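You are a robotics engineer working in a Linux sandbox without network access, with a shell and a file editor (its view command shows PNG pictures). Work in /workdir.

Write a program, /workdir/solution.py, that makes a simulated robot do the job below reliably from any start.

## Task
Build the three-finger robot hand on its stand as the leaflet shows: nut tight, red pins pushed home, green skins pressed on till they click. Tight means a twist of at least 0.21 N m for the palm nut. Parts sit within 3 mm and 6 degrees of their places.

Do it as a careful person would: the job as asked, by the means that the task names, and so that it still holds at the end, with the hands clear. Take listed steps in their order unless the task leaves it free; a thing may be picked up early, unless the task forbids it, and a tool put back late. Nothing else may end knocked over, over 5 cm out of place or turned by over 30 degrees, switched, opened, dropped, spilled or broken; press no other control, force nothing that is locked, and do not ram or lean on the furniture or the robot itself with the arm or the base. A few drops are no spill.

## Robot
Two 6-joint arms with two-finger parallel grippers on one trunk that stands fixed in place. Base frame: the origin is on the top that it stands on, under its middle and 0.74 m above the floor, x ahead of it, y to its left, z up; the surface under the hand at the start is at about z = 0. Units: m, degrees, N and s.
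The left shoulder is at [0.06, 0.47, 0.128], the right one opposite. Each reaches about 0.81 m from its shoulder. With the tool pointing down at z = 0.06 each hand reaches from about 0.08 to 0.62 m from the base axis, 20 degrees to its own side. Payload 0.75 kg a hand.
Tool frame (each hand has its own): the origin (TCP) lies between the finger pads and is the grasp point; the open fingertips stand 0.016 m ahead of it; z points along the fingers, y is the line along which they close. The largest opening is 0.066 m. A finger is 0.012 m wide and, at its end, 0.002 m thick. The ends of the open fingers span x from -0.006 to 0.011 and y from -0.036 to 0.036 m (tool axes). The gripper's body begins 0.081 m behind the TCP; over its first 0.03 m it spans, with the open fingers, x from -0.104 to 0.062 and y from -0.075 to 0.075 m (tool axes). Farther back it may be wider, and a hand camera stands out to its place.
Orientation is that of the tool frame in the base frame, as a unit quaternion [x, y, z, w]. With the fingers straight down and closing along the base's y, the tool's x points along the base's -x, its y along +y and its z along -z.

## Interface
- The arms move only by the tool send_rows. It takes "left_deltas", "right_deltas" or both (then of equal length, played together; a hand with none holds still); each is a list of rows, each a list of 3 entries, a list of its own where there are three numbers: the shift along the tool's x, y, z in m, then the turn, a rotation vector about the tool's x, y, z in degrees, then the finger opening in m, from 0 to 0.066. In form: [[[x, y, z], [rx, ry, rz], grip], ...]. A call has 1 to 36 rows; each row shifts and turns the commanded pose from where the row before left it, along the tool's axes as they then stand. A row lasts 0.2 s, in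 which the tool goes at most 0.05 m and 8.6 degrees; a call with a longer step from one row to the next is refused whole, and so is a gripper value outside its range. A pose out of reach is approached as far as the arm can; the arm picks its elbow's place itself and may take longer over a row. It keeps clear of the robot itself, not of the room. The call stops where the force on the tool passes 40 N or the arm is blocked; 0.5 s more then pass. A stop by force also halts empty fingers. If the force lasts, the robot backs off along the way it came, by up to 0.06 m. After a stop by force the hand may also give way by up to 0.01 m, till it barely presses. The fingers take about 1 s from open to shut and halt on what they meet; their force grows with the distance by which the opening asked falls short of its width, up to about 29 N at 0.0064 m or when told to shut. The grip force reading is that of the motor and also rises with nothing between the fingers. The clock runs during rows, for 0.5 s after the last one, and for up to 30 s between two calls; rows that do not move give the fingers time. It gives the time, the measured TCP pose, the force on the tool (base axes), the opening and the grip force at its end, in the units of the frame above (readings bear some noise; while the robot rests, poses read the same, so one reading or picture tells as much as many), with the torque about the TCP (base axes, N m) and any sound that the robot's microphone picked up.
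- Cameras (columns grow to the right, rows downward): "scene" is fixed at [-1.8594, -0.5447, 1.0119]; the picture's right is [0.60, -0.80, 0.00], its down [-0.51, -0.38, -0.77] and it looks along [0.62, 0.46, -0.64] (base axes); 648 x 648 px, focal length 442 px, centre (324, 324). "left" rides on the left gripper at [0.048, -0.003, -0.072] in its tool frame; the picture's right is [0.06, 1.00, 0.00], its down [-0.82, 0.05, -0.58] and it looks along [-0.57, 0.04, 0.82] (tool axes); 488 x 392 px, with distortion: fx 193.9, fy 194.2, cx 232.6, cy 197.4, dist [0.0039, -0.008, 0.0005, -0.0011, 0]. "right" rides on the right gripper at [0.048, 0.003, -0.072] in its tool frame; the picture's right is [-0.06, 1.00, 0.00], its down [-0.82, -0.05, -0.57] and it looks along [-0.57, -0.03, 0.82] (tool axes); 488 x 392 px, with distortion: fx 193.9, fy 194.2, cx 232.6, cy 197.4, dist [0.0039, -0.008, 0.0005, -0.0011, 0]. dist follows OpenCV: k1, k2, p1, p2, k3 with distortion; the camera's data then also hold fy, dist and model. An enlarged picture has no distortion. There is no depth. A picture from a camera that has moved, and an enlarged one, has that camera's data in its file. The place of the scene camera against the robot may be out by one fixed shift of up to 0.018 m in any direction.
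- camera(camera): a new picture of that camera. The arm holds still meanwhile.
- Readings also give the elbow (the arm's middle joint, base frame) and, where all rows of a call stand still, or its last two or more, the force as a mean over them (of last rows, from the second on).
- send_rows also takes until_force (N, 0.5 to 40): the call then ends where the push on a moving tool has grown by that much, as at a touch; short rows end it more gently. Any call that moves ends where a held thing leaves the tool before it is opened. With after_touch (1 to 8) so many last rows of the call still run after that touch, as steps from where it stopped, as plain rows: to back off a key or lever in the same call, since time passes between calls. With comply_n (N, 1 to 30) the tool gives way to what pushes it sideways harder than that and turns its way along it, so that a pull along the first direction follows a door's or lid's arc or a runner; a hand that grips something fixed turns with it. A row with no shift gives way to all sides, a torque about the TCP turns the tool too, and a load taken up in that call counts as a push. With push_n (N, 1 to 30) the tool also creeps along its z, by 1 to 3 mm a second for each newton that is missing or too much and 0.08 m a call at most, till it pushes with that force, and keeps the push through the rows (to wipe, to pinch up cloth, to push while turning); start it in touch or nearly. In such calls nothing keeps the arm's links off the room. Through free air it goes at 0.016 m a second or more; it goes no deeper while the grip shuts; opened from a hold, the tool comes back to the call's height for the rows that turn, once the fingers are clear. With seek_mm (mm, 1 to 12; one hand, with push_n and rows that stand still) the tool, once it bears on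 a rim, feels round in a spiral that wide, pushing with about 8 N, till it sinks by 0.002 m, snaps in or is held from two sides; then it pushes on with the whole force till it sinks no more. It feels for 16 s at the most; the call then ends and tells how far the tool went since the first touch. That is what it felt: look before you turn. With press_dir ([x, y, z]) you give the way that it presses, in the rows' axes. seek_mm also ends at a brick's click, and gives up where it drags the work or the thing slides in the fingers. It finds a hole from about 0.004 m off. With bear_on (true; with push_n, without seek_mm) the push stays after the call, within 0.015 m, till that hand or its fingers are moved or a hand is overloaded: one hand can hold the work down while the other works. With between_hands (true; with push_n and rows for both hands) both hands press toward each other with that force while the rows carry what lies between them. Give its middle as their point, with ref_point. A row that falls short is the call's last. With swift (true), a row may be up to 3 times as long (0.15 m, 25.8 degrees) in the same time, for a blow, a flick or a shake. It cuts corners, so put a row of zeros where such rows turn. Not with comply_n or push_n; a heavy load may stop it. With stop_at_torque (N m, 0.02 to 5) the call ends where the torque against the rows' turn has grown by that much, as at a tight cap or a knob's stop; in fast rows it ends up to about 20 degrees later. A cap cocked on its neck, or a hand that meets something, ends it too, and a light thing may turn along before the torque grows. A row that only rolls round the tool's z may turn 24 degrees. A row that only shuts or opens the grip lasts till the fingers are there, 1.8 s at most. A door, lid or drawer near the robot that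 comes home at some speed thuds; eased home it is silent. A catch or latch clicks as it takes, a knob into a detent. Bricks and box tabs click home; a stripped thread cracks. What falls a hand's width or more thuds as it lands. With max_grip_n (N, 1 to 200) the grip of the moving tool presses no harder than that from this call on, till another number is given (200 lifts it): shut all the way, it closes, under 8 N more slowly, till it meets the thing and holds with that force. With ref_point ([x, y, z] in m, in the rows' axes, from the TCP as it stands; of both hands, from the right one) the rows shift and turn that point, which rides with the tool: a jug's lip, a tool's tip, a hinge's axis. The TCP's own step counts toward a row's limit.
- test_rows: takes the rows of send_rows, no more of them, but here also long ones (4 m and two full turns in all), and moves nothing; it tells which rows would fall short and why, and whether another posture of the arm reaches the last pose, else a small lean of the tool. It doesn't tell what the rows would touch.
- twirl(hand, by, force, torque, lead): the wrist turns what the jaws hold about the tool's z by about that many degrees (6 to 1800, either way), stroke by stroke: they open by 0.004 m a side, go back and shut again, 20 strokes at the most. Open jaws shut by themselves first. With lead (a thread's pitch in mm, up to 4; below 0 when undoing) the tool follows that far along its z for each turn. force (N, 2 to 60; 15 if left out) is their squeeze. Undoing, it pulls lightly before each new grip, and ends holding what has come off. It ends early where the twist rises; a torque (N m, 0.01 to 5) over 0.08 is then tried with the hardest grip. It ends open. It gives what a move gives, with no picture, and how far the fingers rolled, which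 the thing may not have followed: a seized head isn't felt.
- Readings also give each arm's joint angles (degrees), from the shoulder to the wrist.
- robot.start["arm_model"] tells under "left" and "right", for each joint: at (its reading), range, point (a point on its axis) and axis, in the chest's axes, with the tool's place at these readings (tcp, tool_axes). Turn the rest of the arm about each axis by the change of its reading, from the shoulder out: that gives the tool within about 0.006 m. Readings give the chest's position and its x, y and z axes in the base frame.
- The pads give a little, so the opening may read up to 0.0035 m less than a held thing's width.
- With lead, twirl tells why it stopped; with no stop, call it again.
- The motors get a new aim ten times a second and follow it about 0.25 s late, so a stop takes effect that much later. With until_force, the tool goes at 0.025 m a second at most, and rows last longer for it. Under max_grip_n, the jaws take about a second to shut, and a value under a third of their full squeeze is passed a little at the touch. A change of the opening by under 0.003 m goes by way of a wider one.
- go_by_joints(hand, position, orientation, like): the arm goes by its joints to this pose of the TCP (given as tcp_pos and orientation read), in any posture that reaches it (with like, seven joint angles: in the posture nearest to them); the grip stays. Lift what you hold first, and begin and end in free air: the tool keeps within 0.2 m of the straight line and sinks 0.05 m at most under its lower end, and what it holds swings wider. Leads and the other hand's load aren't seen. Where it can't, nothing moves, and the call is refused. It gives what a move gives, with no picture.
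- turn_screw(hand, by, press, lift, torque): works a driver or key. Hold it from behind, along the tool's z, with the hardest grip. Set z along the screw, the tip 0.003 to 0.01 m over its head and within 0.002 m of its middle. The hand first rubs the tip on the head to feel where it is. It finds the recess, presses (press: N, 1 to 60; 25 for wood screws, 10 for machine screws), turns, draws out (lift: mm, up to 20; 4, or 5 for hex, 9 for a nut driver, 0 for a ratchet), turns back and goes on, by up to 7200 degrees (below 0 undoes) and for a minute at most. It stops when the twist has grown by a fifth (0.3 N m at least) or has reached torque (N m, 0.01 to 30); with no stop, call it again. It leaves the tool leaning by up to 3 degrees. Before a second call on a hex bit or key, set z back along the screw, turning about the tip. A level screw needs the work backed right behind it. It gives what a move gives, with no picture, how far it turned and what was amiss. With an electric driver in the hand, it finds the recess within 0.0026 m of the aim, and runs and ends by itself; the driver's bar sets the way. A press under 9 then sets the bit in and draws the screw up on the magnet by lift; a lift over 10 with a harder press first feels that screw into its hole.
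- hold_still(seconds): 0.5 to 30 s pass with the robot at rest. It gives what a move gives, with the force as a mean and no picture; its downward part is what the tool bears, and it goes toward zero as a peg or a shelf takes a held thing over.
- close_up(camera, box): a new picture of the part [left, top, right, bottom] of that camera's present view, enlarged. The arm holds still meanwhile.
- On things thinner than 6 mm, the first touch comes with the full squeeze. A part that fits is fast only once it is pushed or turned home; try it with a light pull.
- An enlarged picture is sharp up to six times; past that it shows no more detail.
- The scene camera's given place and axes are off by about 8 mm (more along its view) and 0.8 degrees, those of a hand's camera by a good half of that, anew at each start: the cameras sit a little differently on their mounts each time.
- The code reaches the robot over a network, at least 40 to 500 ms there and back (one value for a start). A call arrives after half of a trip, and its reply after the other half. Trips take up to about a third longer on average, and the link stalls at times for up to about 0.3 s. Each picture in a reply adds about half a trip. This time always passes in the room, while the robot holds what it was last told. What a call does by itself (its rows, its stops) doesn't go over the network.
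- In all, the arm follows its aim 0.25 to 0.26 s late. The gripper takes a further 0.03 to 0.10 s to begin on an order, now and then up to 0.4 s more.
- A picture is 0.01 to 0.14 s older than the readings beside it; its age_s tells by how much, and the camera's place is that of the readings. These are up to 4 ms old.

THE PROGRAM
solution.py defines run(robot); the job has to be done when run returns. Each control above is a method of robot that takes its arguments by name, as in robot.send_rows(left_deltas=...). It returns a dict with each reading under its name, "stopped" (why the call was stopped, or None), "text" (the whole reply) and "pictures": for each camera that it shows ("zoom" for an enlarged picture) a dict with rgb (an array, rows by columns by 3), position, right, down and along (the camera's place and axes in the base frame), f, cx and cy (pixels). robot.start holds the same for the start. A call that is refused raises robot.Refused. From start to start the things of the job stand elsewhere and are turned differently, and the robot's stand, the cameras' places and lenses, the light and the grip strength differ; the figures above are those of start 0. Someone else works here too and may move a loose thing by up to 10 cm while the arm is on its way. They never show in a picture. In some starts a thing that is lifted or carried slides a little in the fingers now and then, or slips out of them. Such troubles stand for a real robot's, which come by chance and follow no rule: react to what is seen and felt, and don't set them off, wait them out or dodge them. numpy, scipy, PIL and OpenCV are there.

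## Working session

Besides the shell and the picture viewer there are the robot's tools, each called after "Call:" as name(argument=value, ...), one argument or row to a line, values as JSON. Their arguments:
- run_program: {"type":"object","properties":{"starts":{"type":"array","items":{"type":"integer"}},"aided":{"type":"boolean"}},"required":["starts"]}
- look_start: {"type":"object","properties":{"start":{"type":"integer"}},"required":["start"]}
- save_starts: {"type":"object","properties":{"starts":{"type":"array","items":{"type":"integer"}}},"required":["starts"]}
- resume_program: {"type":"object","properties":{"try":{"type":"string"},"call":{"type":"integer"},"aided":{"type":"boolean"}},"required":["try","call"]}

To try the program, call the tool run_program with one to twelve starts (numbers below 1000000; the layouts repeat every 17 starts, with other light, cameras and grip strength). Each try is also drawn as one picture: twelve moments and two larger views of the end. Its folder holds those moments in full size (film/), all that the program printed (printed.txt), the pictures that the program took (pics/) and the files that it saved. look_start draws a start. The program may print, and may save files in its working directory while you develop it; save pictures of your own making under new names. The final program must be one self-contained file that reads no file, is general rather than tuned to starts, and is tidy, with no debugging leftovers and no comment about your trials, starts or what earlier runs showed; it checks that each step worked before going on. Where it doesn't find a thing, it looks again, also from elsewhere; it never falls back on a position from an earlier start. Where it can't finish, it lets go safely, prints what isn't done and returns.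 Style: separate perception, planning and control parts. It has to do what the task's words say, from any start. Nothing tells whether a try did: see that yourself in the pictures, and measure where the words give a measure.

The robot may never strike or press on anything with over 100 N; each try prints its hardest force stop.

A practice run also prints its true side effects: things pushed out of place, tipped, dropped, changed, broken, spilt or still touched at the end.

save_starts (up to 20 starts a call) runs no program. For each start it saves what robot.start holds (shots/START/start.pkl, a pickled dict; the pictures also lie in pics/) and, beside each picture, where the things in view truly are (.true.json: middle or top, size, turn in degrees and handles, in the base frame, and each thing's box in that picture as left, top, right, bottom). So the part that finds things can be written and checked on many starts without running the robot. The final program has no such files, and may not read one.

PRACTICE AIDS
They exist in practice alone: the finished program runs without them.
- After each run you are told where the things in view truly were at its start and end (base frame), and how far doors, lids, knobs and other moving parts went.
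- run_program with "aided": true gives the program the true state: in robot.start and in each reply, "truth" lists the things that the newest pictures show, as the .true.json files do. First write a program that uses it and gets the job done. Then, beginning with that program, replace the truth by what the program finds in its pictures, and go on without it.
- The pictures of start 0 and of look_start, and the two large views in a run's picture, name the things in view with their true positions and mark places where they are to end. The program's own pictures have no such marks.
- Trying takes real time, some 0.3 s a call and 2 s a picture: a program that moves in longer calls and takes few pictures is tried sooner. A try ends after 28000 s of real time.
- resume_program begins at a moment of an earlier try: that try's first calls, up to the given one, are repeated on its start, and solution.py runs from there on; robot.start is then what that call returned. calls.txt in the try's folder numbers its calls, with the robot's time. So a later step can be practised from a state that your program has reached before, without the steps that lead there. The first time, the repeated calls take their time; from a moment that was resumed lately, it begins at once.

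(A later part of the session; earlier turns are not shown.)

```bash
cd /workdir && sed -n 1,300p src/f_job.py
```

```text
# ======================================================================================
# Control: what one hand does with the parts
# ======================================================================================

TIGHT = 0.21        # N m
PITCH = 1.0         # of the stud's thread
WRIST_DRAG = 0.06   # N m of the twist that is read go into the wrist's own friction
SEEN = 0.58         # the share of a part's edges that has to be found
SEEN_WHOLE = 0.5    # the same for a kit or the stand, whose parts have some play
SPOTTED = 0.66      # the same for a part that may be anywhere,
SEEN_AGAIN = 0.48   # and for one that has just been found there
DETOUR = 8.0        # the cost of setting a part down to take it anew
PATIENCE = 12       # how many steps may fail with one part


def assembly(base, placed):
    shape = Shape().add(base)
    for other, pose in placed:
        shape.add(other, pose)
    return shape


def is_seated(kind, offset):
    middle = (0, 0, kind.top / 2)
    return np.linalg.norm(carry(offset, middle) - middle) < 2.3 and lean(offset) < 4.5


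class Hand:
    """One arm with its camera, the kit in front of it and its own idea of where things are."""

    def __init__(self, robot, side, board, parts, everything):
        self.arm = Arm(robot, side)
        self.eye = Eye(robot, self.arm)
        self.board, self.parts, self.everything = board, parts, everything
        self.sense = 1 if side == "left" else -1
        self.kit = self.stand = None
        self.part = self.held = None

    def kit_shape(self, without=None):
        return assembly(self.board, [(p.kind.shape, p.rest) for p in self.parts if p.state == "loose" and p is not without])

    def stand_shape(self, without=None):
        """The stand with its parts; one that has not been checked yet only hides what lies behind it."""
        return assembly(STAND, [(p.kind.shape if p.state == "built" else p.kind.shape.bulk(), p.seat)
                                for p in self.everything if p.state in ("placed", "built") and p is not without])

    def built(self, without=None):
        return Shape().add(self.stand_shape(without), self.stand)

    def scenery(self, without=None):
        return self.built(without).add(self.kit_shape(without), self.kit)

    def skyline(self):
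        """The height of what stands on the bench."""
        return max([84.0] + [p.seat[2, 3] + p.kind.top + p.kind.plunge * (p.state == "placed")
                             for p in self.everything if p.state in ("placed", "built")])

    def blockers(self):
        found = [self.eye.fingers()]
        if self.part:
            found.append((self.part.kind.shape, inverse(self.eye.mount) @ self.held))
        return found

    def travel(self, tool):
        """Goes to a distant pose, with the hand and what it holds above all that stands on the bench."""
        points = np.concatenate([BODY, finger_points(OPEN)])
        if self.part:
            points = np.concatenate([points, carry(self.held, self.part.kind.shape.surface())])
        lowest = min((points @ up).min() for up in (self.arm.pose[2, :3], tool[2, :3], (0, 0, -1)))
        self.arm.travel(tool, self.skyline() + 17 - lowest)

    def retire(self):
        """Takes the hand out of the way, to its own side."""
        self.travel(shift(220, 330 * self.sense, 260) @ pointing_down(-40 * self.sense))

    # ---- looking ----

    def register(self, fit, anew):
        calibration = self.arm.calibration
        if anew or not calibration.learn(self.arm.joints, self.eye.mount, fit):
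            calibration.adopt(self.eye.pose @ fit.pose)
            if not calibration.learn(self.arm.joints, self.eye.mount, fit):
                return None
        return calibration.landmark()

    def survey(self, shape, middle, turns):
        """Searches the bench round a place for a landmark, from one viewpoint after another."""
        for aside, reach in ((45, 100), (0, 130), (80, 130), (20, 180)):
            self.travel(viewpoint(self.arm, np.array([*middle, 30]), 230 + reach, aside * self.sense))
            fit = self.eye.search(shape, [shift(*middle) @ spin(z=turn) for turn in turns], reach, self.blockers())
            pose = self.register(fit, True) if fit.score > SEEN_WHOLE and fit.count > 200 else None
            if pose is not None:
                return pose
        raise Trouble("a kit or the stand is not to be seen")

    def follow(self, shape, pose, anew, reach=12.0):
        """Looks at a landmark from where the hand is; gives its pose, or None if it is not there."""
        fit = self.eye.sight(shape, inverse(self.eye.pose) @ pose, (8, 8, 5, 2, 2, 4), self.blockers(), reach)
        return self.register(fit, anew) if fit.score > SEEN_WHOLE and fit.count > 60 else None

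    def find_kit(self):
        """Finds the kit and, by looking at it from several sides, how the joints' readings are out."""
        around = shift(120, 240 * self.sense) @ spin(z=-90) if self.kit is None else self.kit
        self.kit = self.survey(self.kit_shape(), around[:2, 3], heading(around) + np.arange(-30, 31, 6))
        for distance, aside in ((240, -10), (220, 110)):
            self.travel(viewpoint(self.arm, carry(self.kit, (0, 20, 20)), distance, aside * self.sense))
            self.see_kit(False, reach=20)

    def see_kit(self, anew, reach=12.0):
        seen = self.follow(self.kit_shape(), self.kit, anew, reach)
        self.kit = self.kit if seen is None else seen

    def find_stand(self, around):
        self.stand = self.survey(self.stand_shape(), around[:2, 3], heading(around) + np.arange(-56, 57, 8))

    def see_stand(self, anew, reach=12.0):
        """Looks at the stand from where the hand is, then from a little higher, or else searches for it."""
        seen = self.follow(self.stand_shape(), self.stand, anew, reach)
        if seen is None:
            self.arm.move(raised(self.arm.pose, 12))
            seen = self.follow(self.stand_shape(), self.stand, True, 15)
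        if seen is None:
            if self.part and self.part.kind is COVER:
                self.put_back(self.part)
            self.find_stand(self.stand)
            raise Trouble("the stand had to be found anew")
        self.stand = seen

    def play_of(self, parts):
        """How far these built parts stand off their seats, as one level shift and turn in the stand's frame."""
        back, square = inverse(self.eye.pose), slab((-10, 10), (-10, 10), [0])
        here, there = [], []
        for other in parts:
            seat, top = back @ self.stand @ other.seat, shift(z=other.kind.top)
            blockers = self.blockers() + [(self.built(without=other), back)]
            fit = self.eye.sight(other.kind.shape, seat, (0.7, 0.7, 0.05, 0.7, 0.7, 1.5), blockers, 2, seat @ top)
            offset = inverse(seat) @ fit.pose if fit.score > 0.4 and fit.count > 25 else np.eye(4)
            here.append(carry(other.seat @ top, square))
            there.append(carry(other.seat @ offset @ top, square))
        return level_match(np.concatenate(here), np.concatenate(there)) if parts else np.eye(4)

    def look_at_held(self):
        """Measures how the part sits in the fingers, in which it may have slid or swung; tells whether it was seen."""
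        back, shape, fingers = inverse(self.eye.mount), self.part.kind.shape, [self.eye.fingers()]
        pads, pose = back @ shift(PAD, 0, TIPS - 4), back @ self.held
        fit = self.eye.sight(shape, pose, (0.8, 0.5, 0.8, 1, 1.5, 1), fingers, 5, pads)
        change = np.abs(offset_of(inverse(pads) @ fit.pose @ inverse(pose) @ pads))
        if fit.score < 0.75 or (change > (1.5, 1.5, 1.5, 3, 3, 3)).any():
            swung = [pads @ spin(y=angle) @ inverse(pads) @ pose for angle in (-30, -20, -10, 10, 20, 30)]
            loose = self.eye.sight(shape, pose, (5, 0.5, 5, 1.5, 15, 1.5), fingers, 12, pads, swung)
            fit = loose if loose.score > fit.score else fit
        if fit.score < SEEN and self.part.kind in (KNUCKLE, LINK):
            fit = self.eye.sight(shape, pose @ spin(z=90), (3, 1.5, 3, 2, 8, 2), fingers, 8, pads)
        if fit.score > SEEN:
            self.held = self.eye.mount @ fit.pose
        return fit.score > SEEN

    def spot(self, part, place, reach):
        """The pose in the kit's frame of a lost part that is back in its slot or within reach of a place, or None."""
        self.see_kit(False)
        back = inverse(self.eye.pose)
        blockers = [self.eye.fingers(), (self.scenery(), back)]
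        home = self.eye.sight(part.kind.shape, back @ self.kit @ part.slot, IN_SLOT, blockers, 4)
        fit = max(home, self.eye.spot(part.kind, place, reach, blockers), key=Fit.evidence)
        if fit.score < SPOTTED:
            return None
        return part.slot if fit is home else inverse(back @ self.kit) @ fit.pose

    def look_for(self, part):
        """Searches for a part that was moved or dropped: where it was last, then on and round the stand and the kit."""
        arm, kind = self.arm, part.kind
        self.find_kit()
        arm.grip(OPEN)
        last, stand = (self.kit @ part.rest)[:2, 3], self.stand[:2, 3]
        places = [(last, 5, 115), (self.kit[:2, 3], 5, 150), (stand + (20, 90 * self.sense), 0, 160)]
        if np.linalg.norm(last - stand) < 100:
            places.insert(0, (stand, 53, 65))
            if self.inspect(part) is not None:
                part.state = "placed"
                return
        for middle, height, reach in places:
            for aside in (0, 70, -50):
                self.travel(viewpoint(arm, np.array([*middle, height]), 170 + reach, (aside + 10 * len(part.tried)) * self.sense))
                rest = self.spot(part, (*middle, height), reach)
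                if rest is not None:
                    part.state, part.rest = "loose", rest
                    return
        raise Trouble("it is nowhere to be seen")

    # ---- fetching ----

    def onward(self, part, clutter, held):
        """The cost of going on with a part that is held so, and whether that is to its seat or first to a new grasp."""
        arm, kind = self.arm, part.kind
        direct = best_seating(arm, kind, self.stand @ part.seat, clutter, self.skyline(), held)[0]
        if direct < DETOUR or part.rest is part.slot:
            return direct, "held"
        detour = DETOUR + min(best_setting_down(arm, kind, self.kit @ part.slot, clutter, held)[0], 40)
        return min((direct, "held"), (detour, "ill held"))

    def take_hold(self, part, resting, leeway):
        """Grips a part that is expected in this pose; tells whether it was there."""
        arm, kind, scenery = self.arm, part.kind, self.scenery(without=part)
        clutter = Clutter(scenery)
        grasp, width, state = choose_grasp(arm, part, resting, clutter, partial(self.onward, part, clutter))
        part.tried.append(grasp)
        arm.opening = width + kind.spare
        self.travel(raised(resting @ grasp, 45))
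        back = inverse(self.eye.pose)
        fit = self.eye.sight(kind.shape, back @ resting, leeway, [self.eye.fingers(), (scenery, back)], 10,
                             back @ kind.shape.middle(resting))
        if fit.score < (SEEN if leeway is IN_SLOT else SEEN_AGAIN):
            return False
        resting = self.eye.pose @ fit.pose
        way = Approach(resting @ grasp, (PAD, 0, TIPS))
        arm.move(way.at(14), speed=40)
        if arm.lower(way, 0) > 3.5:
            arm.move(way.at(30), speed=30, free=False)
            raise Trouble("something is in the fingers' way")
        arm.relax()
        arm.settle(way, 0, 1.0)
        self.held = inverse(arm.pose) @ resting
        self.held[1, 3] = inverse(grasp)[1, 3]
        arm.grip(0)
        if not width - 4 < arm.gap < width + 2:
            arm.grip(width + kind.spare)
            raise Trouble("the fingers did not close on it")
        self.part, part.state = part, state
        return True

    def fetch(self, part):
        arm = self.arm
        if not self.take_hold(part, self.kit @ part.rest, IN_SLOT if part.rest is part.slot else (LEVEL, ASKEW)):
            part.state = "lost"
            raise Trouble("it is not in its place")
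        arm.move(raised(arm.pose, 30), speed=30, free=False)
        arm.move(raised(arm.pose, 25))

    def check_hold(self):
        """Notes it if the part has slipped out of the fingers."""
        arm, part = self.arm, self.part
        arm.grip(0)
        if arm.gap < 0.4 * part.kind.width:
            part.state, part.rest = "lost", inverse(self.kit) @ arm.pose @ self.held
            part.tool, self.part = inverse(self.stand) @ arm.pose, None

    def put_back(self, part):
        """Sets the held part down in its slot, from where it can be taken anew."""
        arm, kind = self.arm, part.kind
        cost, slot = best_setting_down(arm, kind, self.kit @ part.slot, Clutter(self.scenery()), self.held)
        if cost >= 100:
            return self.lay_down(part)
        turn = inverse(self.kit) @ slot
        self.travel(raised(slot @ inverse(self.held), 45))
        self.look_at_held()
        self.see_kit(True)
        way = Approach(self.kit @ turn @ inverse(self.held), carry(self.held, (0, 0, kind.foot)))
        if kind in (LINK, CORE):
            way = arm.peck(way, kind.plunge, range(16))
            if way is None:
                return self.lay_down(part)
        arm.settle(way, min(arm.left_of(way), 6), 0.7, free=False)
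        arm.lower(way, -1)
        self.let_go(part, "loose")
        part.rest = part.slot
        self.withdraw()

    def lay_down(self, part):
        """Lays the held part on a free part of the bench."""
        self.travel(raised(best_laying_down(self.arm, self.stand, Clutter(self.scenery())), 45))
        self.set_down(part)

    def set_down(self, part):
        """Lowers the held part till something bears it, and lets go."""
        arm = self.arm
        arm.lower(Approach(raised(arm.pose, -carry(arm.pose, (PAD, 0, TIPS))[2]), (PAD, 0, TIPS)), 2)
        part.rest = inverse(self.kit) @ arm.pose @ self.held
        self.let_go(part, "loose")
        self.withdraw()

    # ---- fitting ----

    def way_to(self, seat):
        return Approach(seat @ inverse(self.held), carry(self.held, (0, 0, self.part.kind.foot)), seat[:3, 2])

    def bring(self, part):
        """Carries the held part over its seat; gives the pose that it is to take, in the stand's frame."""
        kind = part.kind
        cost, seat = best_seating(self.arm, kind, self.stand @ part.seat, Clutter(self.built()), self.skyline(), self.held)
        if cost >= 100:
            part.state = "ill held"
            raise Trouble("its seat is out of reach with this grasp")
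        turn = inverse(self.stand) @ seat
        self.travel(hovering(kind, seat, self.skyline()) @ inverse(self.held))
        self.see_stand(True)
        return turn

    def aim(self, part, turn):
```

```bash
cd /workdir && sed -n 301,600p src/f_job.py
```

```text
        """Gives the way on to the seat, by what the camera sees of the held part and of what it goes onto."""
        if not self.look_at_held():
            raise Trouble("it is not to be seen in the fingers")
        self.see_stand(False, reach=5)
        return self.way_to(self.stand @ self.play_of(part.onto) @ turn)

    def start_in(self, part, turn):
        """Starts the held part into or onto its seat, taking aim anew after a few misses; gives the way on."""
        arm, kind, way = self.arm, part.kind, self.way_to(self.stand @ turn)
        for look in range(4):
            arm.settle(way, kind.plunge + kind.standoff, 2.0)
            way = self.aim(part, turn)
            entered = arm.peck(way, kind.plunge, (0, 2 * look + 1, 2 * look + 2))
            if entered:
                return entered
        raise Trouble("it does not go in")

    def press(self, part, way):
        """Presses the held part on, harder and harder, till it is there."""
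        arm, kind = self.arm, part.kind
        short = PIN_SHORT * (kind is PIN)
        gap = arm.lower(way, short)
        for force in {PIN: (1, 2.5, 4), SKIN: (5, 9, 13, 17, 22, 28)}.get(kind, (5, 10, 14)):
            gap = arm.press(way, max(gap - 5, short - 1), force)
            part.fast = kind is SKIN and "snap" in " ".join(arm.heard)
            if part.fast or (gap < short + 1.2 and kind is not SKIN):
                return
        if kind is SKIN:
            raise Trouble("it does not click")
        if gap > short + 2.5:
            raise Trouble("it sticks short of its seat")

    def fit(self, part):
        arm, kind = self.arm, part.kind
        self.look_at_held()
        way = self.start_in(part, self.bring(part))
        arm.heard.clear()
        try:
            if kind is not NUT:
                self.press(part, way)
        except Trouble:
            arm.move(arm.pose, way.at(kind.plunge + 9), speed=20, free=False)
            raise
        gap = arm.left_of(way)
        if kind is KNUCKLE:     # the cover goes on only if the knuckles stand in the middle of their pockets
            arm.move(way.at(gap + 1.2), free=False)
            arm.settle(way, gap + 1.2, 0.2, free=False)
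        if kind is NUT:
            self.screw_down(part, gap)
        else:
            self.let_go(part, "placed")
        if kind is PIN:
            self.push_pin(part, gap, 3.5)
        self.withdraw()

    def let_go(self, part, state):
        arm = self.arm
        arm.relax()
        arm.grip(max(arm.gap, part.kind.width - 3) + part.kind.release)
        part.state, part.tool, self.part = state, inverse(self.stand) @ arm.pose, None

    def withdraw(self):
        arm = self.arm
        arm.move(arm.pose @ shift(z=-30), raised(arm.pose @ shift(z=-30), 15), speed=40)

    def push_pin(self, part, gap, firm):
        """Pushes a pin that sticks out by this much home with the shut fingertips, with this force at least."""
        arm, seat, tool = self.arm, self.stand @ part.seat, self.stand @ part.tool
        edge = np.array([PAD - 5 * np.sign(tool[:3, 0] @ seat[:3, 2]), 0, TIPS - 3])
        tool[:3, 3] += carry(seat, (0, 0, PIN.top)) - carry(tool, edge)
        way = Approach(tool, edge, seat[:3, 2])
        if arm.pose[2, 3] > tool[2, 3] + 15:
            self.travel(raised(way.at(gap + 6), 40))
        arm.move(way.at(gap + 6), speed=30)
        arm.grip(0.5)
        arm.settle(way, gap + 5, 1.0)
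        for force in (2, 3.5, 5, 7, 9):
            gap = arm.press(way, max(gap - 8, -1), force)
            if force >= firm and gap < 1.8:
                break
        arm.move(way.at(10), speed=30, free=False)
        arm.opening, part.fast = 30, True

    # ---- checking ----

    def inspect(self, part):
        """How a part lies against its seat, or None if it is not there. A fault has to show from two places."""
        kind, faults = part.kind, []
        leeway = (0.4, 0.4, 5, 1, 1, 0.01) if kind is PIN else (1, 1, 5, 2, 2, 2 if kind.turns else 0.01)
        for aside in (None, 0, 60, -60):
            if aside is not None:
                self.travel(viewpoint(self.arm, (self.stand @ part.seat)[:3, 3], 200, aside, 0 if kind is PIN else 30))
            self.see_stand(True)
            back = inverse(self.eye.pose)
            seat = back @ self.stand @ part.seat
            proud = [seat @ shift(z=kind.plunge * share) for share in (0.3, 0.6)]
            blockers = [self.eye.fingers(), (self.built(without=part), back)]
            fit = self.eye.sight(kind.shape, seat, leeway, blockers, 6, None, proud, -2.2)
            if fit.score > SEEN and fit.count > 20:
                offset = inverse(seat) @ fit.pose
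                if is_seated(kind, offset) or faults:
                    return offset
                faults.append(offset)
        return faults[0] if faults else None

    def finish(self, part):
        """Checks a part that was let go of on its seat, and does what is still wanting."""
        kind, offset = part.kind, self.inspect(part)
        if offset is None:
            part.state, part.rest = "lost", inverse(self.kit) @ self.stand @ part.seat
            raise Trouble("it is not on its seat")
        if kind is SKIN and part.fast or is_seated(kind, offset) and (part.fast or kind not in (NUT, PIN, SKIN)):
            part.state = "built"
            return
        if kind is PIN:
            self.push_pin(part, offset[2, 3], 5)
        elif self.take_hold(part, self.stand @ part.seat @ offset, (LEVEL, ASKEW)):
            if kind is NUT:
                self.screw_down(part, offset[2, 3])
            else:
                self.arm.move(raised(self.arm.pose, kind.plunge + 10), speed=20, free=False)
                raise Trouble("it was not seated")
        self.withdraw()
        raise Trouble("it was not home")

    # ---- the nut ----

    def regrip_nut(self, seat, height):
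        """Turns the open hand back and grips the nut again; gives its height over its seat."""
        arm = self.arm
        arm.roll(stroke_ends(arm)[0], 24, rest=3)
        fit = self.eye.sight(NUT.shape, inverse(self.eye.pose) @ raised(seat, height), (1.5, 1.5, 1, 0.3, 0.3, 0.01),
                             [self.eye.fingers()], 4)
        if fit.score < SEEN:
            raise Trouble("it is not on the stud")
        nut, tool = self.eye.pose @ fit.pose, arm.pose
        tool[:3, 3] = carry(nut, (0, 0, NUT.tips + 1 + TIPS))
        arm.settle(Approach(tool, (0, 0, TIPS)), 0, 0.6)
        arm.grip(0)
        return (inverse(seat) @ nut)[2, 3]

    def tighten(self):
        """Turns on in small steps till the twist is there or the fingers creep off; gives the greatest twist."""
        arm, twists, start = self.arm, [0.0, 0.0], self.arm.pose[:2, 3]
        for _ in range(min(14, stroke_ends(arm)[1] // 2)):
            arm.roll(2.5, 1.25, rest=3)
            twists.append(-arm.twist - WRIST_DRAG)
            if np.mean(twists[-3:]) > 1.35 * TIGHT or np.linalg.norm(arm.pose[:2, 3] - start) > 1.2:
                break
        return np.convolve(twists + [0.0], np.ones(3) / 3, "valid").max()

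    def screw_down(self, part, height):
        """Runs the held nut down the stud, stroke by stroke, tightens it and lets go."""
        arm, seat, margin = self.arm, self.stand @ part.seat, 0.25
        for _ in range(20):
            arm.move(raised(arm.pose, -1.5 if height > 4.5 else 0), free=False)
            before = arm.joints[5]
            ran = arm.roll(max(stroke_ends(arm)[1], 5), 12 if height > 1.5 else 4, stop_at_torque=0.15)
            height -= abs(arm.joints[5] - before) / 360 * PITCH
            if arm.gap < NUT.width - 6:
                raise Trouble("the fingers slid off it")
            if not ran and height < 1.5:
                part.fast, margin = self.tighten() > (1 + margin) * TIGHT, 0.7 * margin
            self.let_go(part, "placed")
            if part.fast:
                return
            height = self.regrip_nut(seat, height)
        arm.grip(arm.gap + 9)
        raise Trouble("it does not get tight")


# ======================================================================================
# The job
# ======================================================================================

def install(hand, part):
    """Takes one part from the kit to its seat, going back a step wherever one does not work."""
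    steps = {"lost": hand.look_for, "loose": hand.fetch, "ill held": hand.put_back, "held": hand.fit, "placed": hand.finish}
    troubles = 0
    while part.state != "built":
        try:
            steps[part.state](part)
        except Trouble as trouble:
            print(f"{part.kind.name}: {trouble}")
            troubles += 1
            if hand.part:
                hand.check_hold()
            if troubles % 3 == 0:
                part.state = {"held": "ill held", "loose": "lost"}.get(part.state, part.state)
            if troubles > PATIENCE:
                raise


def leave(hand):
    """Sets down whatever the hand holds and takes it out of the way."""
    for step in (hand.put_back, hand.set_down):
        if hand.part:
            with suppress(Trouble):
                step(hand.part)
    for _ in range(3):
        with suppress(Trouble):
            return hand.retire()
    print(f"The {hand.arm.side} hand could not be taken clear.")


def run(robot):
    palm, digits = leaflet()
    parts, stand = palm + digits, shift(175, -35)
    for side, board, share in (("left", make_knuckle_kit(), palm), ("right", make_finger_kit(), digits)):
        hand = Hand(robot, side, board, share, parts)
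        try:
            hand.find_kit()
            hand.find_stand(stand)
            for part in share:
                install(hand, part)
            stand = hand.stand
        except Trouble as trouble:
            print(f"Giving up ({trouble}). Not done:", ", ".join(p.kind.name for p in parts if p.state != "built"))
            return
        finally:
            leave(hand)
    print("The hand is built.")
```

```bash
cd /workdir && cat dev/devtools.py; cat dev/exp_drop2.py; cat dev/lg.sh dev/v.py dev/build.sh
```

```text
# ---- dev only ----
import pickle, time
np.set_printoptions(precision=2, suppress=True, linewidth=200)
def log(*a):
    with open("log.txt", "a") as f: print(*a, file=f)
_n = [0]
def snapshot(pic, items, blockers=(), name=""):
    im = cv2.resize(pic.rgb, None, fx=1.5, fy=1.5, interpolation=cv2.INTER_CUBIC)
    for shape, pose in items:
        pts, px, nr = edges_in(pic, pose, *visible_edges(shape, pose, blockers))
        if not len(pts): continue
        d, t = pic.crossings(px, nr, 2)
        ok = ((np.abs(d) < 1) & (t > 0.25)).any(1)
        for (u, v), o in zip((px + 0.5) * 1.5 - 0.5, ok):
            cv2.circle(im, (int(round(u * 16)), int(round(v * 16))), 12, (0, 255, 0) if o else (255, 0, 255), -1, cv2.LINE_AA, 4)
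    im = np.ascontiguousarray(im[::-1, ::-1, ::-1])
    _n[0] += 1
    cv2.putText(im, "%d %s" % (_n[0], name), (4, 18), 0, 0.6, (0, 255, 255), 2)
    cv2.imwrite("v%03d.jpg" % _n[0], im)
    return _n[0]
_take, _sight, _search, _send = Eye.take, Eye.sight, Eye.search, Arm.send_steps
def take(self, *a, **k):
    self.last = _take(self, *a, **k); _taken.append(self.last); del _taken[:-8]; return self.last
_taken = []
def sight(self, shape, pose, leeway, blockers=(), reach=12.0, about=None, guesses=(), lowest=-np.inf):
    self.last = None
    k = dict(reach=reach, about=about, guesses=guesses, lowest=lowest)
    fit = _sight(self, shape, pose, leeway, blockers, **k)
    if self.last is not None:
        n = snapshot(self.last, [(shape, fit.pose)], blockers, "%.2f" % fit.score)
        pickle.dump((self.last.rgb, self.last.f, self.last.centre, vars(shape), pose, leeway, [(vars(b), p) for b, p in blockers], k, fit.pose, self.pose), open("s%03d.pkl" % n, "wb"))
        log("  sight v%03d x%.1f score %.2f n %d" % (n, self.last.f / 194, fit.score, fit.count), "off", offset_of(inverse(pose) @ fit.pose))
    return fit
def search(self, shape, poses, reach, blockers=(), **k):
    t = time.process_time()
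    fit = _search(self, shape, poses, reach, blockers, **k)
    n = snapshot(self.last, [(shape, fit.pose)], blockers, "search %.2f" % fit.score)
    pickle.dump((self.last.rgb, self.last.f, self.last.centre, vars(shape), poses, reach, [(vars(b), p) for b, p in blockers], k, fit.pose, self.pose), open("s%03d.pkl" % n, "wb"))
    log("  search v%03d score %.2f n %d" % (n, fit.score, fit.count), offset_of(self.pose @ fit.pose), "%.1fs" % (time.process_time() - t))
    return fit
_spot, _overview = Eye.spot, Eye.overview
def overview(self, *a):
    self.wide = _overview(self, *a); return self.wide
def spot(self, kind, place, reach, blockers):
    t = time.process_time(); _taken.clear(); shape = kind.shape
    fit = _spot(self, kind, place, reach, blockers)
    poses = [shift(*place) @ restings(kind, kind.tilts[:1])[0]]
    n = snapshot(self.wide, [(shape, fit.pose)], blockers, "spot %.2f" % fit.score)
    pickle.dump((self.wide.rgb, self.wide.f, self.wide.centre, vars(shape), poses, reach, [(vars(b), p) for b, p in blockers], {"close": [(q.rgb, q.f, q.centre) for q in _taken[1:]]}, fit.pose, self.pose), open("s%03d.pkl" % n, "wb"))
    if fit.count: snapshot(max(_taken[1:], key=lambda q: -np.abs(q.project(shape.middle(fit.pose)[:3, 3]) - q.size / 2).max()), [(shape, fit.pose)], blockers, "spot close")
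    log("SPOT v%03d score %.2f n %d" % (n, fit.score, fit.count), shape.middle(self.pose @ fit.pose)[:3, 3], "lean %.0f" % lean(self.pose @ fit.pose), "looks %d %.1fs" % (len(_taken) - 1, time.process_time() - t))
    return fit
Eye.spot, Eye.overview = spot, overview
def send(self, commands, command, **k):
    went = _send(self, commands, command, **k)
    r = self.reply
    extra = [l for l in r["text"].split("\n") if not l.startswith(("left", "right", "chest", "clock", "truth"))]
    log("    t%.0f %s rows %d at" % (r["clock"], self.side[0], len(commands)), self.pose[:3, 3], "lead", self.command - self.joints - self.friction.sag(self.joints), "F", self.force, "gap %.1f" % self.gap, "tw %.2f" % self.twist, k or "", r["stopped"] or "", " ".join(extra)[:300])
    return went
Eye.take, Eye.sight, Eye.search, Arm.send_steps = take, sight, search, send

import io, base64, zlib
class Counted:
    def __init__(self, robot, n=0):
        self._r, self.n, self.start, self.Refused = robot, n, robot.start, robot.Refused
        self.seen_truth = {}
    def __getattr__(self, name):
        f = getattr(self._r, name)
        def g(**k):
            r = f(**k); self.n += 1
            snd = {k2: v for k2, v in r.items() if not k2.startswith(("left", "right", "chest")) and k2 not in ("clock", "text", "pictures", "truth", "stopped")}
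            if name == "close_up" and r.get("truth"):
                with open("truth.txt", "a") as f2:
                    for e in r["truth"]: print(self.n, "t%.0f" % r.get("clock", -1), "v%03d" % (_n[0] + 1), e["name"], np.array(e["centre"]) * 1000, e.get("yaw"), e.get("tilt"), file=f2)
            snd.pop("stops so far", None)
            if snd and name != "close_up": log("  EXTRA", self.n, str(snd)[:300])
            if name not in ("send_rows", "close_up", "camera"):
                extra = [l for l in r["text"].split("\n") if not l.startswith(("left", "right", "chest", "clock", "truth"))]
                log("  CALL", self.n, name, k, r.get("stopped"), " | ".join(extra)[:600])
            return r
        return g
KINDS = {k.name: k for k in (KNUCKLE, COVER, NUT, LINK, PIN, CORE, SKIN)}
def checkpoint(robot, obj, parts, name):
    class P(pickle.Pickler):
        def persistent_id(self, o):
            if o is robot: return ("robot",)
            if isinstance(o, type) and globals().get(o.__name__) is o and o is not Rotation: return ("class", o.__name__)
            if isinstance(o, Kind): return ("kind", o.name)
            if isinstance(o, Part): return ("part", [p is o for p in parts].index(True), {k: v for k, v in vars(o).items() if k not in ("kind", "seat", "slot", "onto") and not (k == "rest" and v is o.slot)})
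            if isinstance(o, Picture): return ("lens", o.f, o.centre, o.size)
            if isinstance(o, dict) and "pictures" in o: return ("reply",)
    b = io.BytesIO(); P(b).dump(obj)
    open("ck_%s_%d.bin" % (name, robot.n), "wb").write(zlib.compress(b.getvalue()))
    log("CHECKPOINT", name, robot.n)
def restore(robot, blob, parts):
    class U(pickle.Unpickler):
        def persistent_load(self, i):
            if i[0] == "robot": return robot
            if i[0] == "class": return globals()[i[1]]
            if i[0] == "kind": return KINDS[i[1]]
            if i[0] == "part": vars(parts[i[1]]).update(i[2]); return parts[i[1]]
            if i[0] == "reply": return robot.start
            p = Picture.__new__(Picture); p.f, p.centre, p.size = i[1:]; return p
    return U(io.BytesIO(zlib.decompress(base64.b64decode(blob)))).load()
def truth_of(robot, name=None):
    r = robot.camera(camera="scene")
    return [(t["name"], t["centre"], t["yaw"], t["tilt"], t["foot_top_z"]) for t in r.get("truth", []) if name is None or name in t["name"]]
RESUME = None


def _wrap(cls, name, after=None, before=None):
    f = getattr(cls, name)
    def g(self, *a, **k):
        if before: before(self, *a)
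        try:
            r = f(self, *a, **k)
        except Trouble as t:
            log("TROUBLE in", name, t); raise
        if after: after(self, r, *a)
        return r
    setattr(cls, name, g)
def _begin(h, p, *a): log("PART", p.kind.name, h.everything.index(p), p.state, "t%.0f" % h.arm.reply["clock"], "call", h.arm.robot.n)
for _m in ("fetch", "fit", "finish", "look_for", "put_back", "lay_down"): _wrap(Hand, _m, before=_begin)
_wrap(Hand, "take_hold", lambda h, r, *a: log("HOLD", r, a[0].state, offset_of(h.held) if r else "", "gap %.1f" % h.arm.gap, h.arm.reply[h.arm.side + "_grasp_force"], "lean %.0f" % (180 - lean(h.arm.pose)), "base %.0f" % base_room(h.arm, h.arm.pose, 35), h.arm.joints))
def _mis(arm, way):
    m = carry(arm.pose, way.point) - carry(way.tool, way.point)
    return "gap %.1f beside %s" % (m @ way.axis, m - (m @ way.axis) * way.axis)
_wrap(Hand, "aim", lambda h, way, p, turn: log("AIMED", _mis(h.arm, way), "lean %.0f" % (180 - lean(h.arm.pose)), "room %.1f" % h.built().clearance(carry(way.at(PIN_SHORT * (p.kind is PIN)), finger_points(h.arm.gap, 4))), "strain %.1f" % strain(h.arm, h.arm.pose), "stand", h.stand[:2, 3], "%.1f" % heading(h.stand), "scale", h.arm.friction.scale))
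_wrap(Arm, "lower", lambda a, r, way, g: log("LOWER to %.0f" % g, _mis(a, way)))
_wrap(Arm, "peck", lambda a, r, way, *x: log("ENTER" if r else "MISS", _mis(a, way)))
_wrap(Hand, "play_of", lambda h, r, parts: log("PLAY", (carry(r, parts[0].seat[:3, 3] * (len(parts) == 1)) - parts[0].seat[:3, 3] * (len(parts) == 1))[:2], "%.2f" % heading(r)) if parts else None)
_wrap(Arm, "settle", lambda a, r, way, g, w: log("  settled at %.1f" % g, _mis(a, way)))
_wrap(Hand, "press", lambda h, r, p, way: log("PRESS", _mis(h.arm, way), h.arm.heard))
_wrap(Hand, "inspect", lambda h, r, p: log("INSPECT", None if r is None else offset_of(r)))
_wrap(Hand, "regrip_nut", lambda h, r, *a: log("REGRIP", "%.2f" % r, "gap %.1f" % h.arm.gap))
_wrap(Hand, "tighten", lambda h, r: log("TWIST %.3f" % r))
_wrap(Calibration, "learn", lambda c, r, *a: None if r else log("  learn refused", c.state[:12]))
_install, _run, _hands = install, run, []
def install(hand, part):
    if hand not in _hands: _hands.append(hand)
    if part.state == "built": return
    _install(hand, part)
    checkpoint(hand.arm.robot, _hands, hand.everything, "%02d" % hand.everything.index(part))
def resume(robot):
    palm, digits = leaflet()
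    parts = palm + digits
    hands = restore(robot, RESUME[1], parts)
    for k, (side, board, share) in enumerate((("left", make_knuckle_kit(), palm), ("right", make_finger_kit(), digits))):
        if k + 1 < len(hands): continue
        if k < len(hands):
            hand = hands[k]; hand.board, hand.parts, hand.everything = board, share, parts
        else:
            hand = Hand(robot, side, board, share, parts); hand.find_kit(); hand.find_stand(stand)
        _hands[:] = hands[:k]
        try:
            for part in share: install(hand, part)
        finally:
            leave(hand)
        stand = hand.stand
def final_truth(robot):
    seen = dict(robot.seen_truth)
    for e in robot.camera(camera="scene").get("truth", []):
        log("END", e["name"], np.array(e["centre"]) * 1000, e.get("yaw"), e.get("tilt"))
def run(robot):
    import traceback
    robot = Counted(robot, RESUME[0] if RESUME else 0)
    try:
        (main if "main" in globals() else resume if RESUME else _run)(robot)
    except Exception as e:
        log(traceback.format_exc())
        print("EXC", repr(e)[:150])
    final_truth(robot)

_fetch = Hand.fetch
PLAN = {}
def fetch(hand, part):
    _fetch(hand, part)
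    i = hand.everything.index(part)
    if i not in PLAN: return
    mode, rng = PLAN.pop(i); arm = hand.arm
    tilt = 0 if part.kind is COVER else rng.uniform(10, 30); a = rng.uniform(0, 6.28)
    try:
        if mode == "low":
            arm.move(raised(arm.pose, rng.uniform(-25, 0)) @ spin(tilt * np.cos(a), tilt * np.sin(a)))
        else:
            seat = hand.stand @ part.seat
            goal = arm.pose.copy(); share = 1.0 if mode == "over" else rng.uniform(0.3, 0.7)
            goal[:3, 3] += share * (hovering(part.kind, seat, hand.skyline())[:3, 3] - (arm.pose @ hand.held)[:3, 3])
            goal[2, 3] = hand.skyline() + 45 - part.kind.foot
            hand.travel(goal)
    except Trouble: pass
    arm.grip(arm.gap + 14)
    try: arm.move(raised(arm.pose, 25))
    except Trouble: pass
    log("DROP", part.kind.name, mode, "tilt %.0f" % tilt)
    hand.check_hold()
    for e in arm.robot.camera(camera="scene").get("truth", []):
        if part.kind.name in e["name"] and "kit" not in e["name"]: log("  TRUE", e["name"], np.array(e["centre"]) * 1000, e.get("yaw"), e.get("tilt"))
    part.dropped = mode
    raise Trouble("DROP " + mode)
Hand.fetch = fetch
import builtins
def print(*a, **k):
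    if k.get("file"): builtins.print(*a, **k)
    else: log("SAID", *a)
def main(robot):
    rng = np.random.default_rng(int(robot.start["pictures"]["left"]["rgb"].sum()))
    for i in (rng.choice([0, 1, 2, 4, 4, 3]), 5 + rng.integers(3), 8 + rng.integers(3), 11 + rng.integers(3), 14 + rng.integers(3)):
        PLAN[int(i)] = (rng.choice(["low", "way", "over"], p=[0.7, 0.15, 0.15]), rng)
    palm, digits = leaflet(); parts, stand = palm + digits, shift(175, -35); out = []
    for side, board, share in (("left", make_knuckle_kit(), palm), ("right", make_finger_kit(), digits)):
        hand = Hand(robot, side, board, share, parts)
        hand.find_kit(); hand.find_stand(stand)
        for part in share:
            needs = part.onto + ([digits[share.index(part) - 3]] if part.kind is PIN else [])
            if any(p.state != "built" for p in needs): continue
            t0 = hand.arm.reply["clock"]
            try: install(hand, part)
            except Trouble: leave(hand)
            if hasattr(part, "dropped") or part.state != "built":
                out.append("%s/%s:%s" % (part.kind.name, getattr(part, "dropped", "-"), "ok" if part.state == "built" else "FAIL"))
                log("RESULT", out[-1], "%.0fs" % (hand.arm.reply["clock"] - t0))
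        stand = hand.stand
        leave(hand)
    builtins.print(*out)
#!/bin/bash
# lg.sh RUN_start 'from regex' nlines [all]
f=$(ls -d /workdir/runs/$1)/log.txt
if [ -n "$4" ]; then c="cat"; else c="grep -v ^....t[0-9]"; fi
$c $f | awk -v r="$2" '$0 ~ r {on=1} on' | sed 's/  */ /g; s/\[ /[/g' | cut -c1-${W:-170} | head -$3
#!/usr/bin/env python3
# v.py RUNPREFIX cols scale n1 n2 ... : montage of debug views -> /tmp/m.png
import sys, glob, cv2, numpy as np
d = sorted(glob.glob('/workdir/runs/' + sys.argv[1] + '*'))[0]; cols = int(sys.argv[2]); sc = float(sys.argv[3])
ns = []
for a in sys.argv[4:]:
    ns += list(range(int(a.split('-')[0]), int(a.split('-')[-1]) + 1))
ims = [cv2.imread('%s/v%03d.jpg' % (d, n)) for n in ns]
ims = [cv2.resize(i, None, fx=sc, fy=sc, interpolation=cv2.INTER_AREA) for i in ims if i is not None]
h = max(i.shape[0] for i in ims); w = max(i.shape[1] for i in ims)
M = np.zeros((h * ((len(ims) + cols - 1) // cols), w * cols, 3), np.uint8)
for k, i in enumerate(ims): M[k // cols * h:k // cols * h + i.shape[0], k % cols * w:k % cols * w + i.shape[1]] = i
cv2.imwrite('/tmp/m.png', M)
#!/bin/bash
# build.sh [files...] [runs/X/ck_name_N.bin]
cd /workdir; cat src/*.py > solution.py
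for f in "$@"; do
  case $f in
    *.bin) n=${f##*_}; echo "RESUME = (${n%.bin}, '$(base64 -w0 $f)')" >> solution.py;;
    *) cat $f >> solution.py;;
  esac
done
python3 -m py_compile solution.py && echo built
```

```bash
cd /workdir && grep -n "" runs/029_start161/log.txt | sed -n 1,400p | grep -A40 "DROP nut" | cut -c1-170 | head -70
```

```text
282:DROP nut low tilt 13
283:    t328 l rows 1 at [137.33 157.6   88.29] lead [-0.    0.1  -0.2   0.26 -0.09 -0.17] F [ 0.2 -0.4 -1.3] gap 0.0 tw -0.02   
284:  EXTRA 193 {'taken': ''}
285:  TRUE palm nut [139.  94.   7.] 52.0 180
286:SAID nut: DROP low
287:PART nut 4 lost t328 call 193
288:    t333 l rows 19 at [101.39 203.81 287.07] lead [-0.3  -0.03 -0.16  0.29  0.06 -0.03] F [-1.4  0.2 -2.6] gap 0.0 tw -0.01   
289:  search v043 score 1.00 n 176 [ 81.56 222.62  -0.54   0.16  -0.09 -89.71] 0.6s
290:    t338 l rows 16 at [ 83.06 193.67 317.46] lead [ 0.3  -0.04 -0.07 -0.35  0.1   0.05] F [-1.5 -0.4 -2.1] gap 0.0 tw -0.00   
291:  search v044 score 0.99 n 172 [ 80.97 222.37  -0.25   0.16  -0.16 -89.71] 0.7s
292:    t344 l rows 22 at [109.18 220.59 320.21] lead [ 0.18  0.17  0.28  0.07 -0.3   0.09] F [ 0.8 -2.1  1.9] gap 0.0 tw 0.01   
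293:  search v045 score 1.00 n 161 [ 81.38 222.76  -0.21   0.16   0.03 -89.69] 0.8s
294:    t350 l rows 20 at [ 67.58 249.41 367.71] lead [ 0.04 -0.12  0.08 -0.    0.04 -0.03] F [ 1.   0.2 -1.9] gap 0.0 tw 0.03   
295:  search v046 score 0.98 n 188 [ 81.1  222.72  -0.16  -0.05  -0.03 -89.68] 0.9s
296:TROUBLE in look_for a kit or the stand is not to be seen
297:SAID nut: a kit or the stand is not to be seen
298:PART nut 4 lost t350 call 201
299:    t354 l rows 13 at [101.46 203.68 288.78] lead [ 0.02  0.08  0.07 -0.14  0.02  0.12] F [0.1 0.3 0.4] gap 0.0 tw 0.04   
300:  search v047 score 0.99 n 176 [ 80.98 222.18  -0.36  -0.11  -0.13 -89.69] 0.7s
301:    t359 l rows 16 at [ 82.12 192.72 317.43] lead [-0.21 -0.25  0.13  0.08  0.03 -0.1 ] F [ 0.3  0.7 -3.2] gap 0.0 tw -0.02   
302:  search v048 score 0.99 n 171 [ 81.22 222.13  -0.2    0.2   -0.25 -89.71] 0.8s
303:    t366 l rows 22 at [108.01 219.92 317.99] lead [-0.2   0.23 -0.21  0.2   0.15 -0.16] F [ 0.2 -2.8  3.9] gap 0.0 tw -0.05   
304:  search v049 score 1.00 n 161 [ 81.43 222.57  -0.28   0.16  -0.04 -89.82] 0.8s
305:    t372 l rows 20 at [ 67.87 249.71 367.54] lead [ 0.17 -0.15  0.09 -0.07 -0.08  0.02] F [ 1.8 -0.9  0.7] gap 0.0 tw 0.07   
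306:  search v050 score 0.98 n 188 [ 81.52 222.82  -0.34   0.23  -0.38 -89.75] 0.9s
307:TROUBLE in look_for a kit or the stand is not to be seen
308:SAID nut: a kit or the stand is not to be seen
309:PART nut 4 lost t372 call 209
310:    t376 l rows 13 at [102.54 203.16 287.27] lead [ 0.12 -0.02 -0.13  0.01  0.28  0.23] F [ 0.9 -2.7  1.5] gap 0.0 tw 0.01   
311:  search v051 score 0.99 n 175 [ 81.56 222.55  -0.43   0.14  -0.11 -89.85] 0.7s
312:    t381 l rows 16 at [ 82.1  194.01 318.02] lead [-0.07  0.06 -0.05 -0.09  0.06 -0.  ] F [-1.7  1.3 -2.4] gap 0.0 tw -0.03   
313:  search v052 score 0.99 n 172 [ 81.58 222.42  -0.17   0.25  -0.24 -89.76] 0.8s
314:    t387 l rows 22 at [108.69 219.5  319.01] lead [ 0.02  0.06  0.14  0.08 -0.06 -0.31] F [ 1.1 -3.8  3.9] gap 0.0 tw -0.00   
315:  search v053 score 1.00 n 161 [ 80.93 222.82  -0.07   0.19  -0.03 -89.71] 0.8s
316:    t393 l rows 20 at [ 67.28 249.81 367.41] lead [ 0.05  0.04 -0.11 -0.11  0.18  0.28] F [-1.  -0.4 -0.2] gap 0.0 tw -0.02   
317:  search v054 score 0.98 n 188 [ 81.98 222.49  -0.29   0.12  -0.28 -89.78] 0.7s
318:TROUBLE in look_for a kit or the stand is not to be seen
319:SAID nut: a kit or the stand is not to be seen
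320:PART nut 4 lost t393 call 217
321:    t398 l rows 13 at [101.37 203.9  287.7 ] lead [-0.15 -0.1   0.03  0.08 -0.16 -0.02] F [-0.2 -1.7  1.9] gap 0.0 tw -0.04   
322:  search v055 score 1.00 n 177 [ 81.74 222.54  -0.42   0.1   -0.1  -89.78] 0.5s
```

```bash
cd /workdir && grep -n "" runs/029_start161/log.txt | grep -B14 -A45 "held thing left the tool" | cut -c1-190 | head -90
```

```text
479:    t676 r rows 6 at [ 187.22 -273.86   86.22] lead [ 0.1   0.56  0.59 -0.24 -0.24  0.23] F [0.4 0.6 5.7] gap 33.4 tw 0.05   
480:    t678 r rows 6 at [ 187.34 -273.39   78.52] lead [-0.11  0.29  0.62 -0.15 -0.1   0.3 ] F [-0.3  1.9  5. ] gap 33.4 tw 0.01   
481:    t680 r rows 3 at [ 188.57 -274.57   78.13] lead [ 0.25 -0.91  0.57 -0.31  0.13  0.42] F [ 1.3  4.7 -2.3] gap 33.4 tw 0.01   
482:LOWER to 0 gap -0.8 beside [1.05 0.07 0.  ]
483:    t681 r rows 3 at [ 188.57 -274.57   78.23] lead [-0.    0.01  0.01 -0.   -0.02  0.01] F [-0.4 -1.  -0.9] gap 33.4 tw 0.00   
484:    t682 r rows 4 at [ 188.06 -274.37   78.43] lead [ 0.25 -0.24  0.13 -0.21  0.03  0.15] F [-0.8 -1.5 -0.1] gap 33.4 tw -0.02   
485:  settled at 0.0 gap -0.5 beside [0.54 0.27 0.  ]
486:    t683 r rows 1 at [ 187.85 -274.17   78.72] lead [ 0.18 -0.23  0.19 -0.21 -0.06 -0.03] F [-1.5 -0.7 -0.9] gap 21.4 tw -0.05   
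487:HOLD True held [   9.05   -0.     47.96  121.91 -122.36  -10.41] gap 21.4 32.2 lean 10 base 64 [ 64.59 -18.29 139.68 -11.97  55.99  68.52]
488:    t686 r rows 11 at [ 187.86 -272.9   109.4 ] lead [-0.16 -0.23  0.34  0.01 -0.21 -0.05] F [ 2.4  4.8 -0.3] gap 21.0 tw 0.01   
489:    t688 r rows 8 at [ 188.32 -271.64  135.9 ] lead [ 0.03 -0.09  0.38 -0.08 -0.17  0.05] F [2.2 3.4 1.5] gap 21.0 tw 0.05   
490:PART link 6 held t688 call 339
491:  sight v104 x3.7 score 0.33 n 192 off [ 0.67  0.76  0.71 -0.1  -0.99 -0.23]
492:  sight v105 x3.3 score 0.83 n 173 off [  0.85   0.7  -11.23   0.24  -0.99  -0.14]
493:  EXTRA 342 {'stopped in row 28 (right hand)': 'the held thing left the tool; the commanded pose is now the measured one'}
494:    t696 r rows 31 at [145.59  22.33 219.28] lead [0.   1.27 0.37 0.   0.   0.  ] F [ -1.1 -10.4  -6.7] gap 0.0 tw 0.03  stopped in row 28 (right hand): the held thing left the tool; the
495:TROUBLE in fit a move was stopped: stopped in row 28 (right hand): the held thing left the tool; the commanded pose is now the measured one
496:SAID link: a move was stopped: stopped in row 28 (right hand): the held thing left the tool; the commanded pose is now the measured one
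497:    t697 r rows 1 at [145.79  22.43 219.58] lead [ 0.02  1.23  0.49 -0.   -0.08  0.03] F [-2.4 -9.  -5.9] gap 0.0 tw 0.02   
498:PART link 6 lost t697 call 343
499:    t703 r rows 26 at [ 132.35 -257.97  293.03] lead [ 0.56  0.93  0.25 -0.09  0.05  0.58] F [-1.9 -1.7 -1.7] gap 0.0 tw 0.02   
500:  search v106 score 0.76 n 1469 [ 107.26 -269.8    -0.37    0.05    0.19  -92.7 ] 1.5s
501:    t709 r rows 17 at [ 131.63 -242.55  188.52] lead [-0.07  0.23 -0.04  0.05  0.28 -0.19] F [-0.9 -1.8 -2.5] gap 0.0 tw 0.01   
502:  sight v107 x1.8 score 0.80 n 1280 off [ 0.4   0.93 -0.1   0.04  0.11 -0.05]
503:    t716 r rows 29 at [ 151.08 -288.4   169.14] lead [ 0.03 -0.02  0.3   0.14 -0.11 -0.08] F [1.  3.  1.2] gap 0.0 tw 0.01   
504:  sight v108 x1.5 score 0.75 n 1115 off [ 0.18 -0.36 -0.05  0.01  0.01  0.05]
505:    t718 r rows 1 at [ 151.14 -288.35  169.19] lead [ 0.02  0.01  0.05  0.14 -0.03 -0.02] F [ 0.6 -0.6 -0.5] gap 65.8 tw -0.01   
506:    t720 r rows 5 at [ 150.73 -289.35  181.59] lead [ 0.03  0.23 -0.08 -0.   -0.15  0.06] F [0.4 1.  1. ] gap 65.8 tw -0.00   
507:    t726 r rows 24 at [114.09 -39.76 280.79] lead [ 0.09 -0.31  0.27 -0.31 -0.25  0.22] F [-0.6 -0.2 -1.1] gap 65.8 tw -0.01   
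508:  search v109 score 0.82 n 1452 [165.97  -8.04   0.9   -0.11  -0.01   7.32] 1.8s
509:TROUBLE in inspect the stand had to be found anew
510:TROUBLE in look_for the stand had to be found anew
511:SAID link: the stand had to be found anew
512:PART link 6 lost t726 call 353
513:    t734 r rows 22 at [ 132.32 -256.59  287.91] lead [ 0.02  0.53 -0.43  0.16  0.49 -0.03] F [-0.9  0.6  0.8] gap 65.8 tw 0.02   
514:  search v110 score 0.78 n 1468 [ 108.19 -269.69    0.19    0.03   -0.05  -93.2 ] 1.4s
515:    t739 r rows 17 at [ 132.86 -243.08  188.06] lead [ 0.19  0.16 -0.14 -0.1   0.29  0.27] F [-0.6 -2.9 -1.8] gap 65.8 tw -0.02   
516:  sight v111 x1.8 score 0.79 n 1315 off [ 0.41  0.07 -0.74 -0.05  0.17 -0.04]
517:    t746 r rows 29 at [ 150.63 -288.82  166.9 ] lead [ 0.08 -0.11 -0.05  0.05  0.18 -0.09] F [-1.2  0.1 -1.2] gap 65.8 tw 0.02   
518:  sight v112 x1.5 score 0.78 n 1286 off [-0.17 -0.04  0.15 -0.01  0.11  0.08]
519:    t748 r rows 1 at [ 150.59 -288.85  166.98] lead [ 0.03 -0.03  0.    0.05  0.02 -0.04] F [-0.2  0.4 -1. ] gap 65.8 tw 0.00   
520:    t750 r rows 5 at [ 149.97 -288.85  177.78] lead [-0.17 -0.06 -0.19  0.01  0.14 -0.26] F [ 2.   0.3 -1. ] gap 65.8 tw -0.02   
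521:    t756 r rows 25 at [112.4  -41.1  282.08] lead [-0.1  -0.06  0.13 -0.09 -0.25  0.02] F [0.1 3.3 2.4] gap 65.8 tw -0.01   
522:  search v113 score 0.82 n 1454 [166.08  -8.41   0.23  -0.17   0.08   7.07] 2.1s
523:TROUBLE in inspect the stand had to be found anew
524:TROUBLE in look_for the stand had to be found anew
525:SAID link: the stand had to be found anew
526:PART link 6 lost t756 call 363
527:    t763 r rows 22 at [ 132.2  -256.28  287.97] lead [-0.01  0.19 -0.15  0.12  0.06 -0.22] F [0.6 0.3 0.9] gap 65.8 tw 0.05   
528:  search v114 score 0.76 n 1468 [ 107.56 -270.48    0.29   -0.27   -0.25  -93.44] 1.3s
529:    t769 r rows 17 at [ 131.46 -243.08  188.54] lead [-0.12 -0.09  0.15 -0.01 -0.05  0.08] F [-1.1  2.1  1.3] gap 65.8 tw -0.03   
530:  sight v115 x1.8 score 0.79 n 1344 off [-0.21  0.83 -0.79  0.05  0.3   0.05]
531:    t776 r rows 29 at [ 150.88 -289.04  168.1 ] lead [ 0.2  -0.12  0.2  -0.02 -0.09  0.24] F [1.  2.5 2.2] gap 65.8 tw -0.01   
532:  sight v116 x1.5 score 0.79 n 1285 off [ 0.07  0.36  0.23  0.04 -0.01  0.03]
533:    t777 r rows 1 at [ 150.81 -289.27  167.95] lead [ 0.08 -0.02  0.02 -0.02 -0.01  0.11] F [0.4 4.  1.7] gap 65.8 tw -0.04   
534:    t779 r rows 5 at [ 149.79 -289.46  179.34] lead [-0.23  0.11 -0.19 -0.01  0.08 -0.34] F [ 1.7 -0.5 -0.4] gap 65.8 tw 0.03   
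535:    t785 r rows 25 at [113.3  -42.1  282.71] lead [ 0.08  0.2  -0.09 -0.28 -0.05  0.02] F [-0.8  0.4  0.1] gap 65.8 tw -0.01   
536:  search v117 score 0.80 n 1454 [166.28  -8.45   0.48  -0.     0.01   6.9 ] 1.9s
537:TROUBLE in inspect the stand had to be found anew
538:TROUBLE in look_for the stand had to be found anew
539:SAID link: the stand had to be found anew
540:PART link 6 lost t785 call 373
541:    t793 r rows 22 at [ 132.57 -253.94  286.75] lead [-0.21 -0.23 -0.06  0.06  0.47 -0.16] F [ 0.   1.8 -0.2] gap 65.8 tw 0.00   
```

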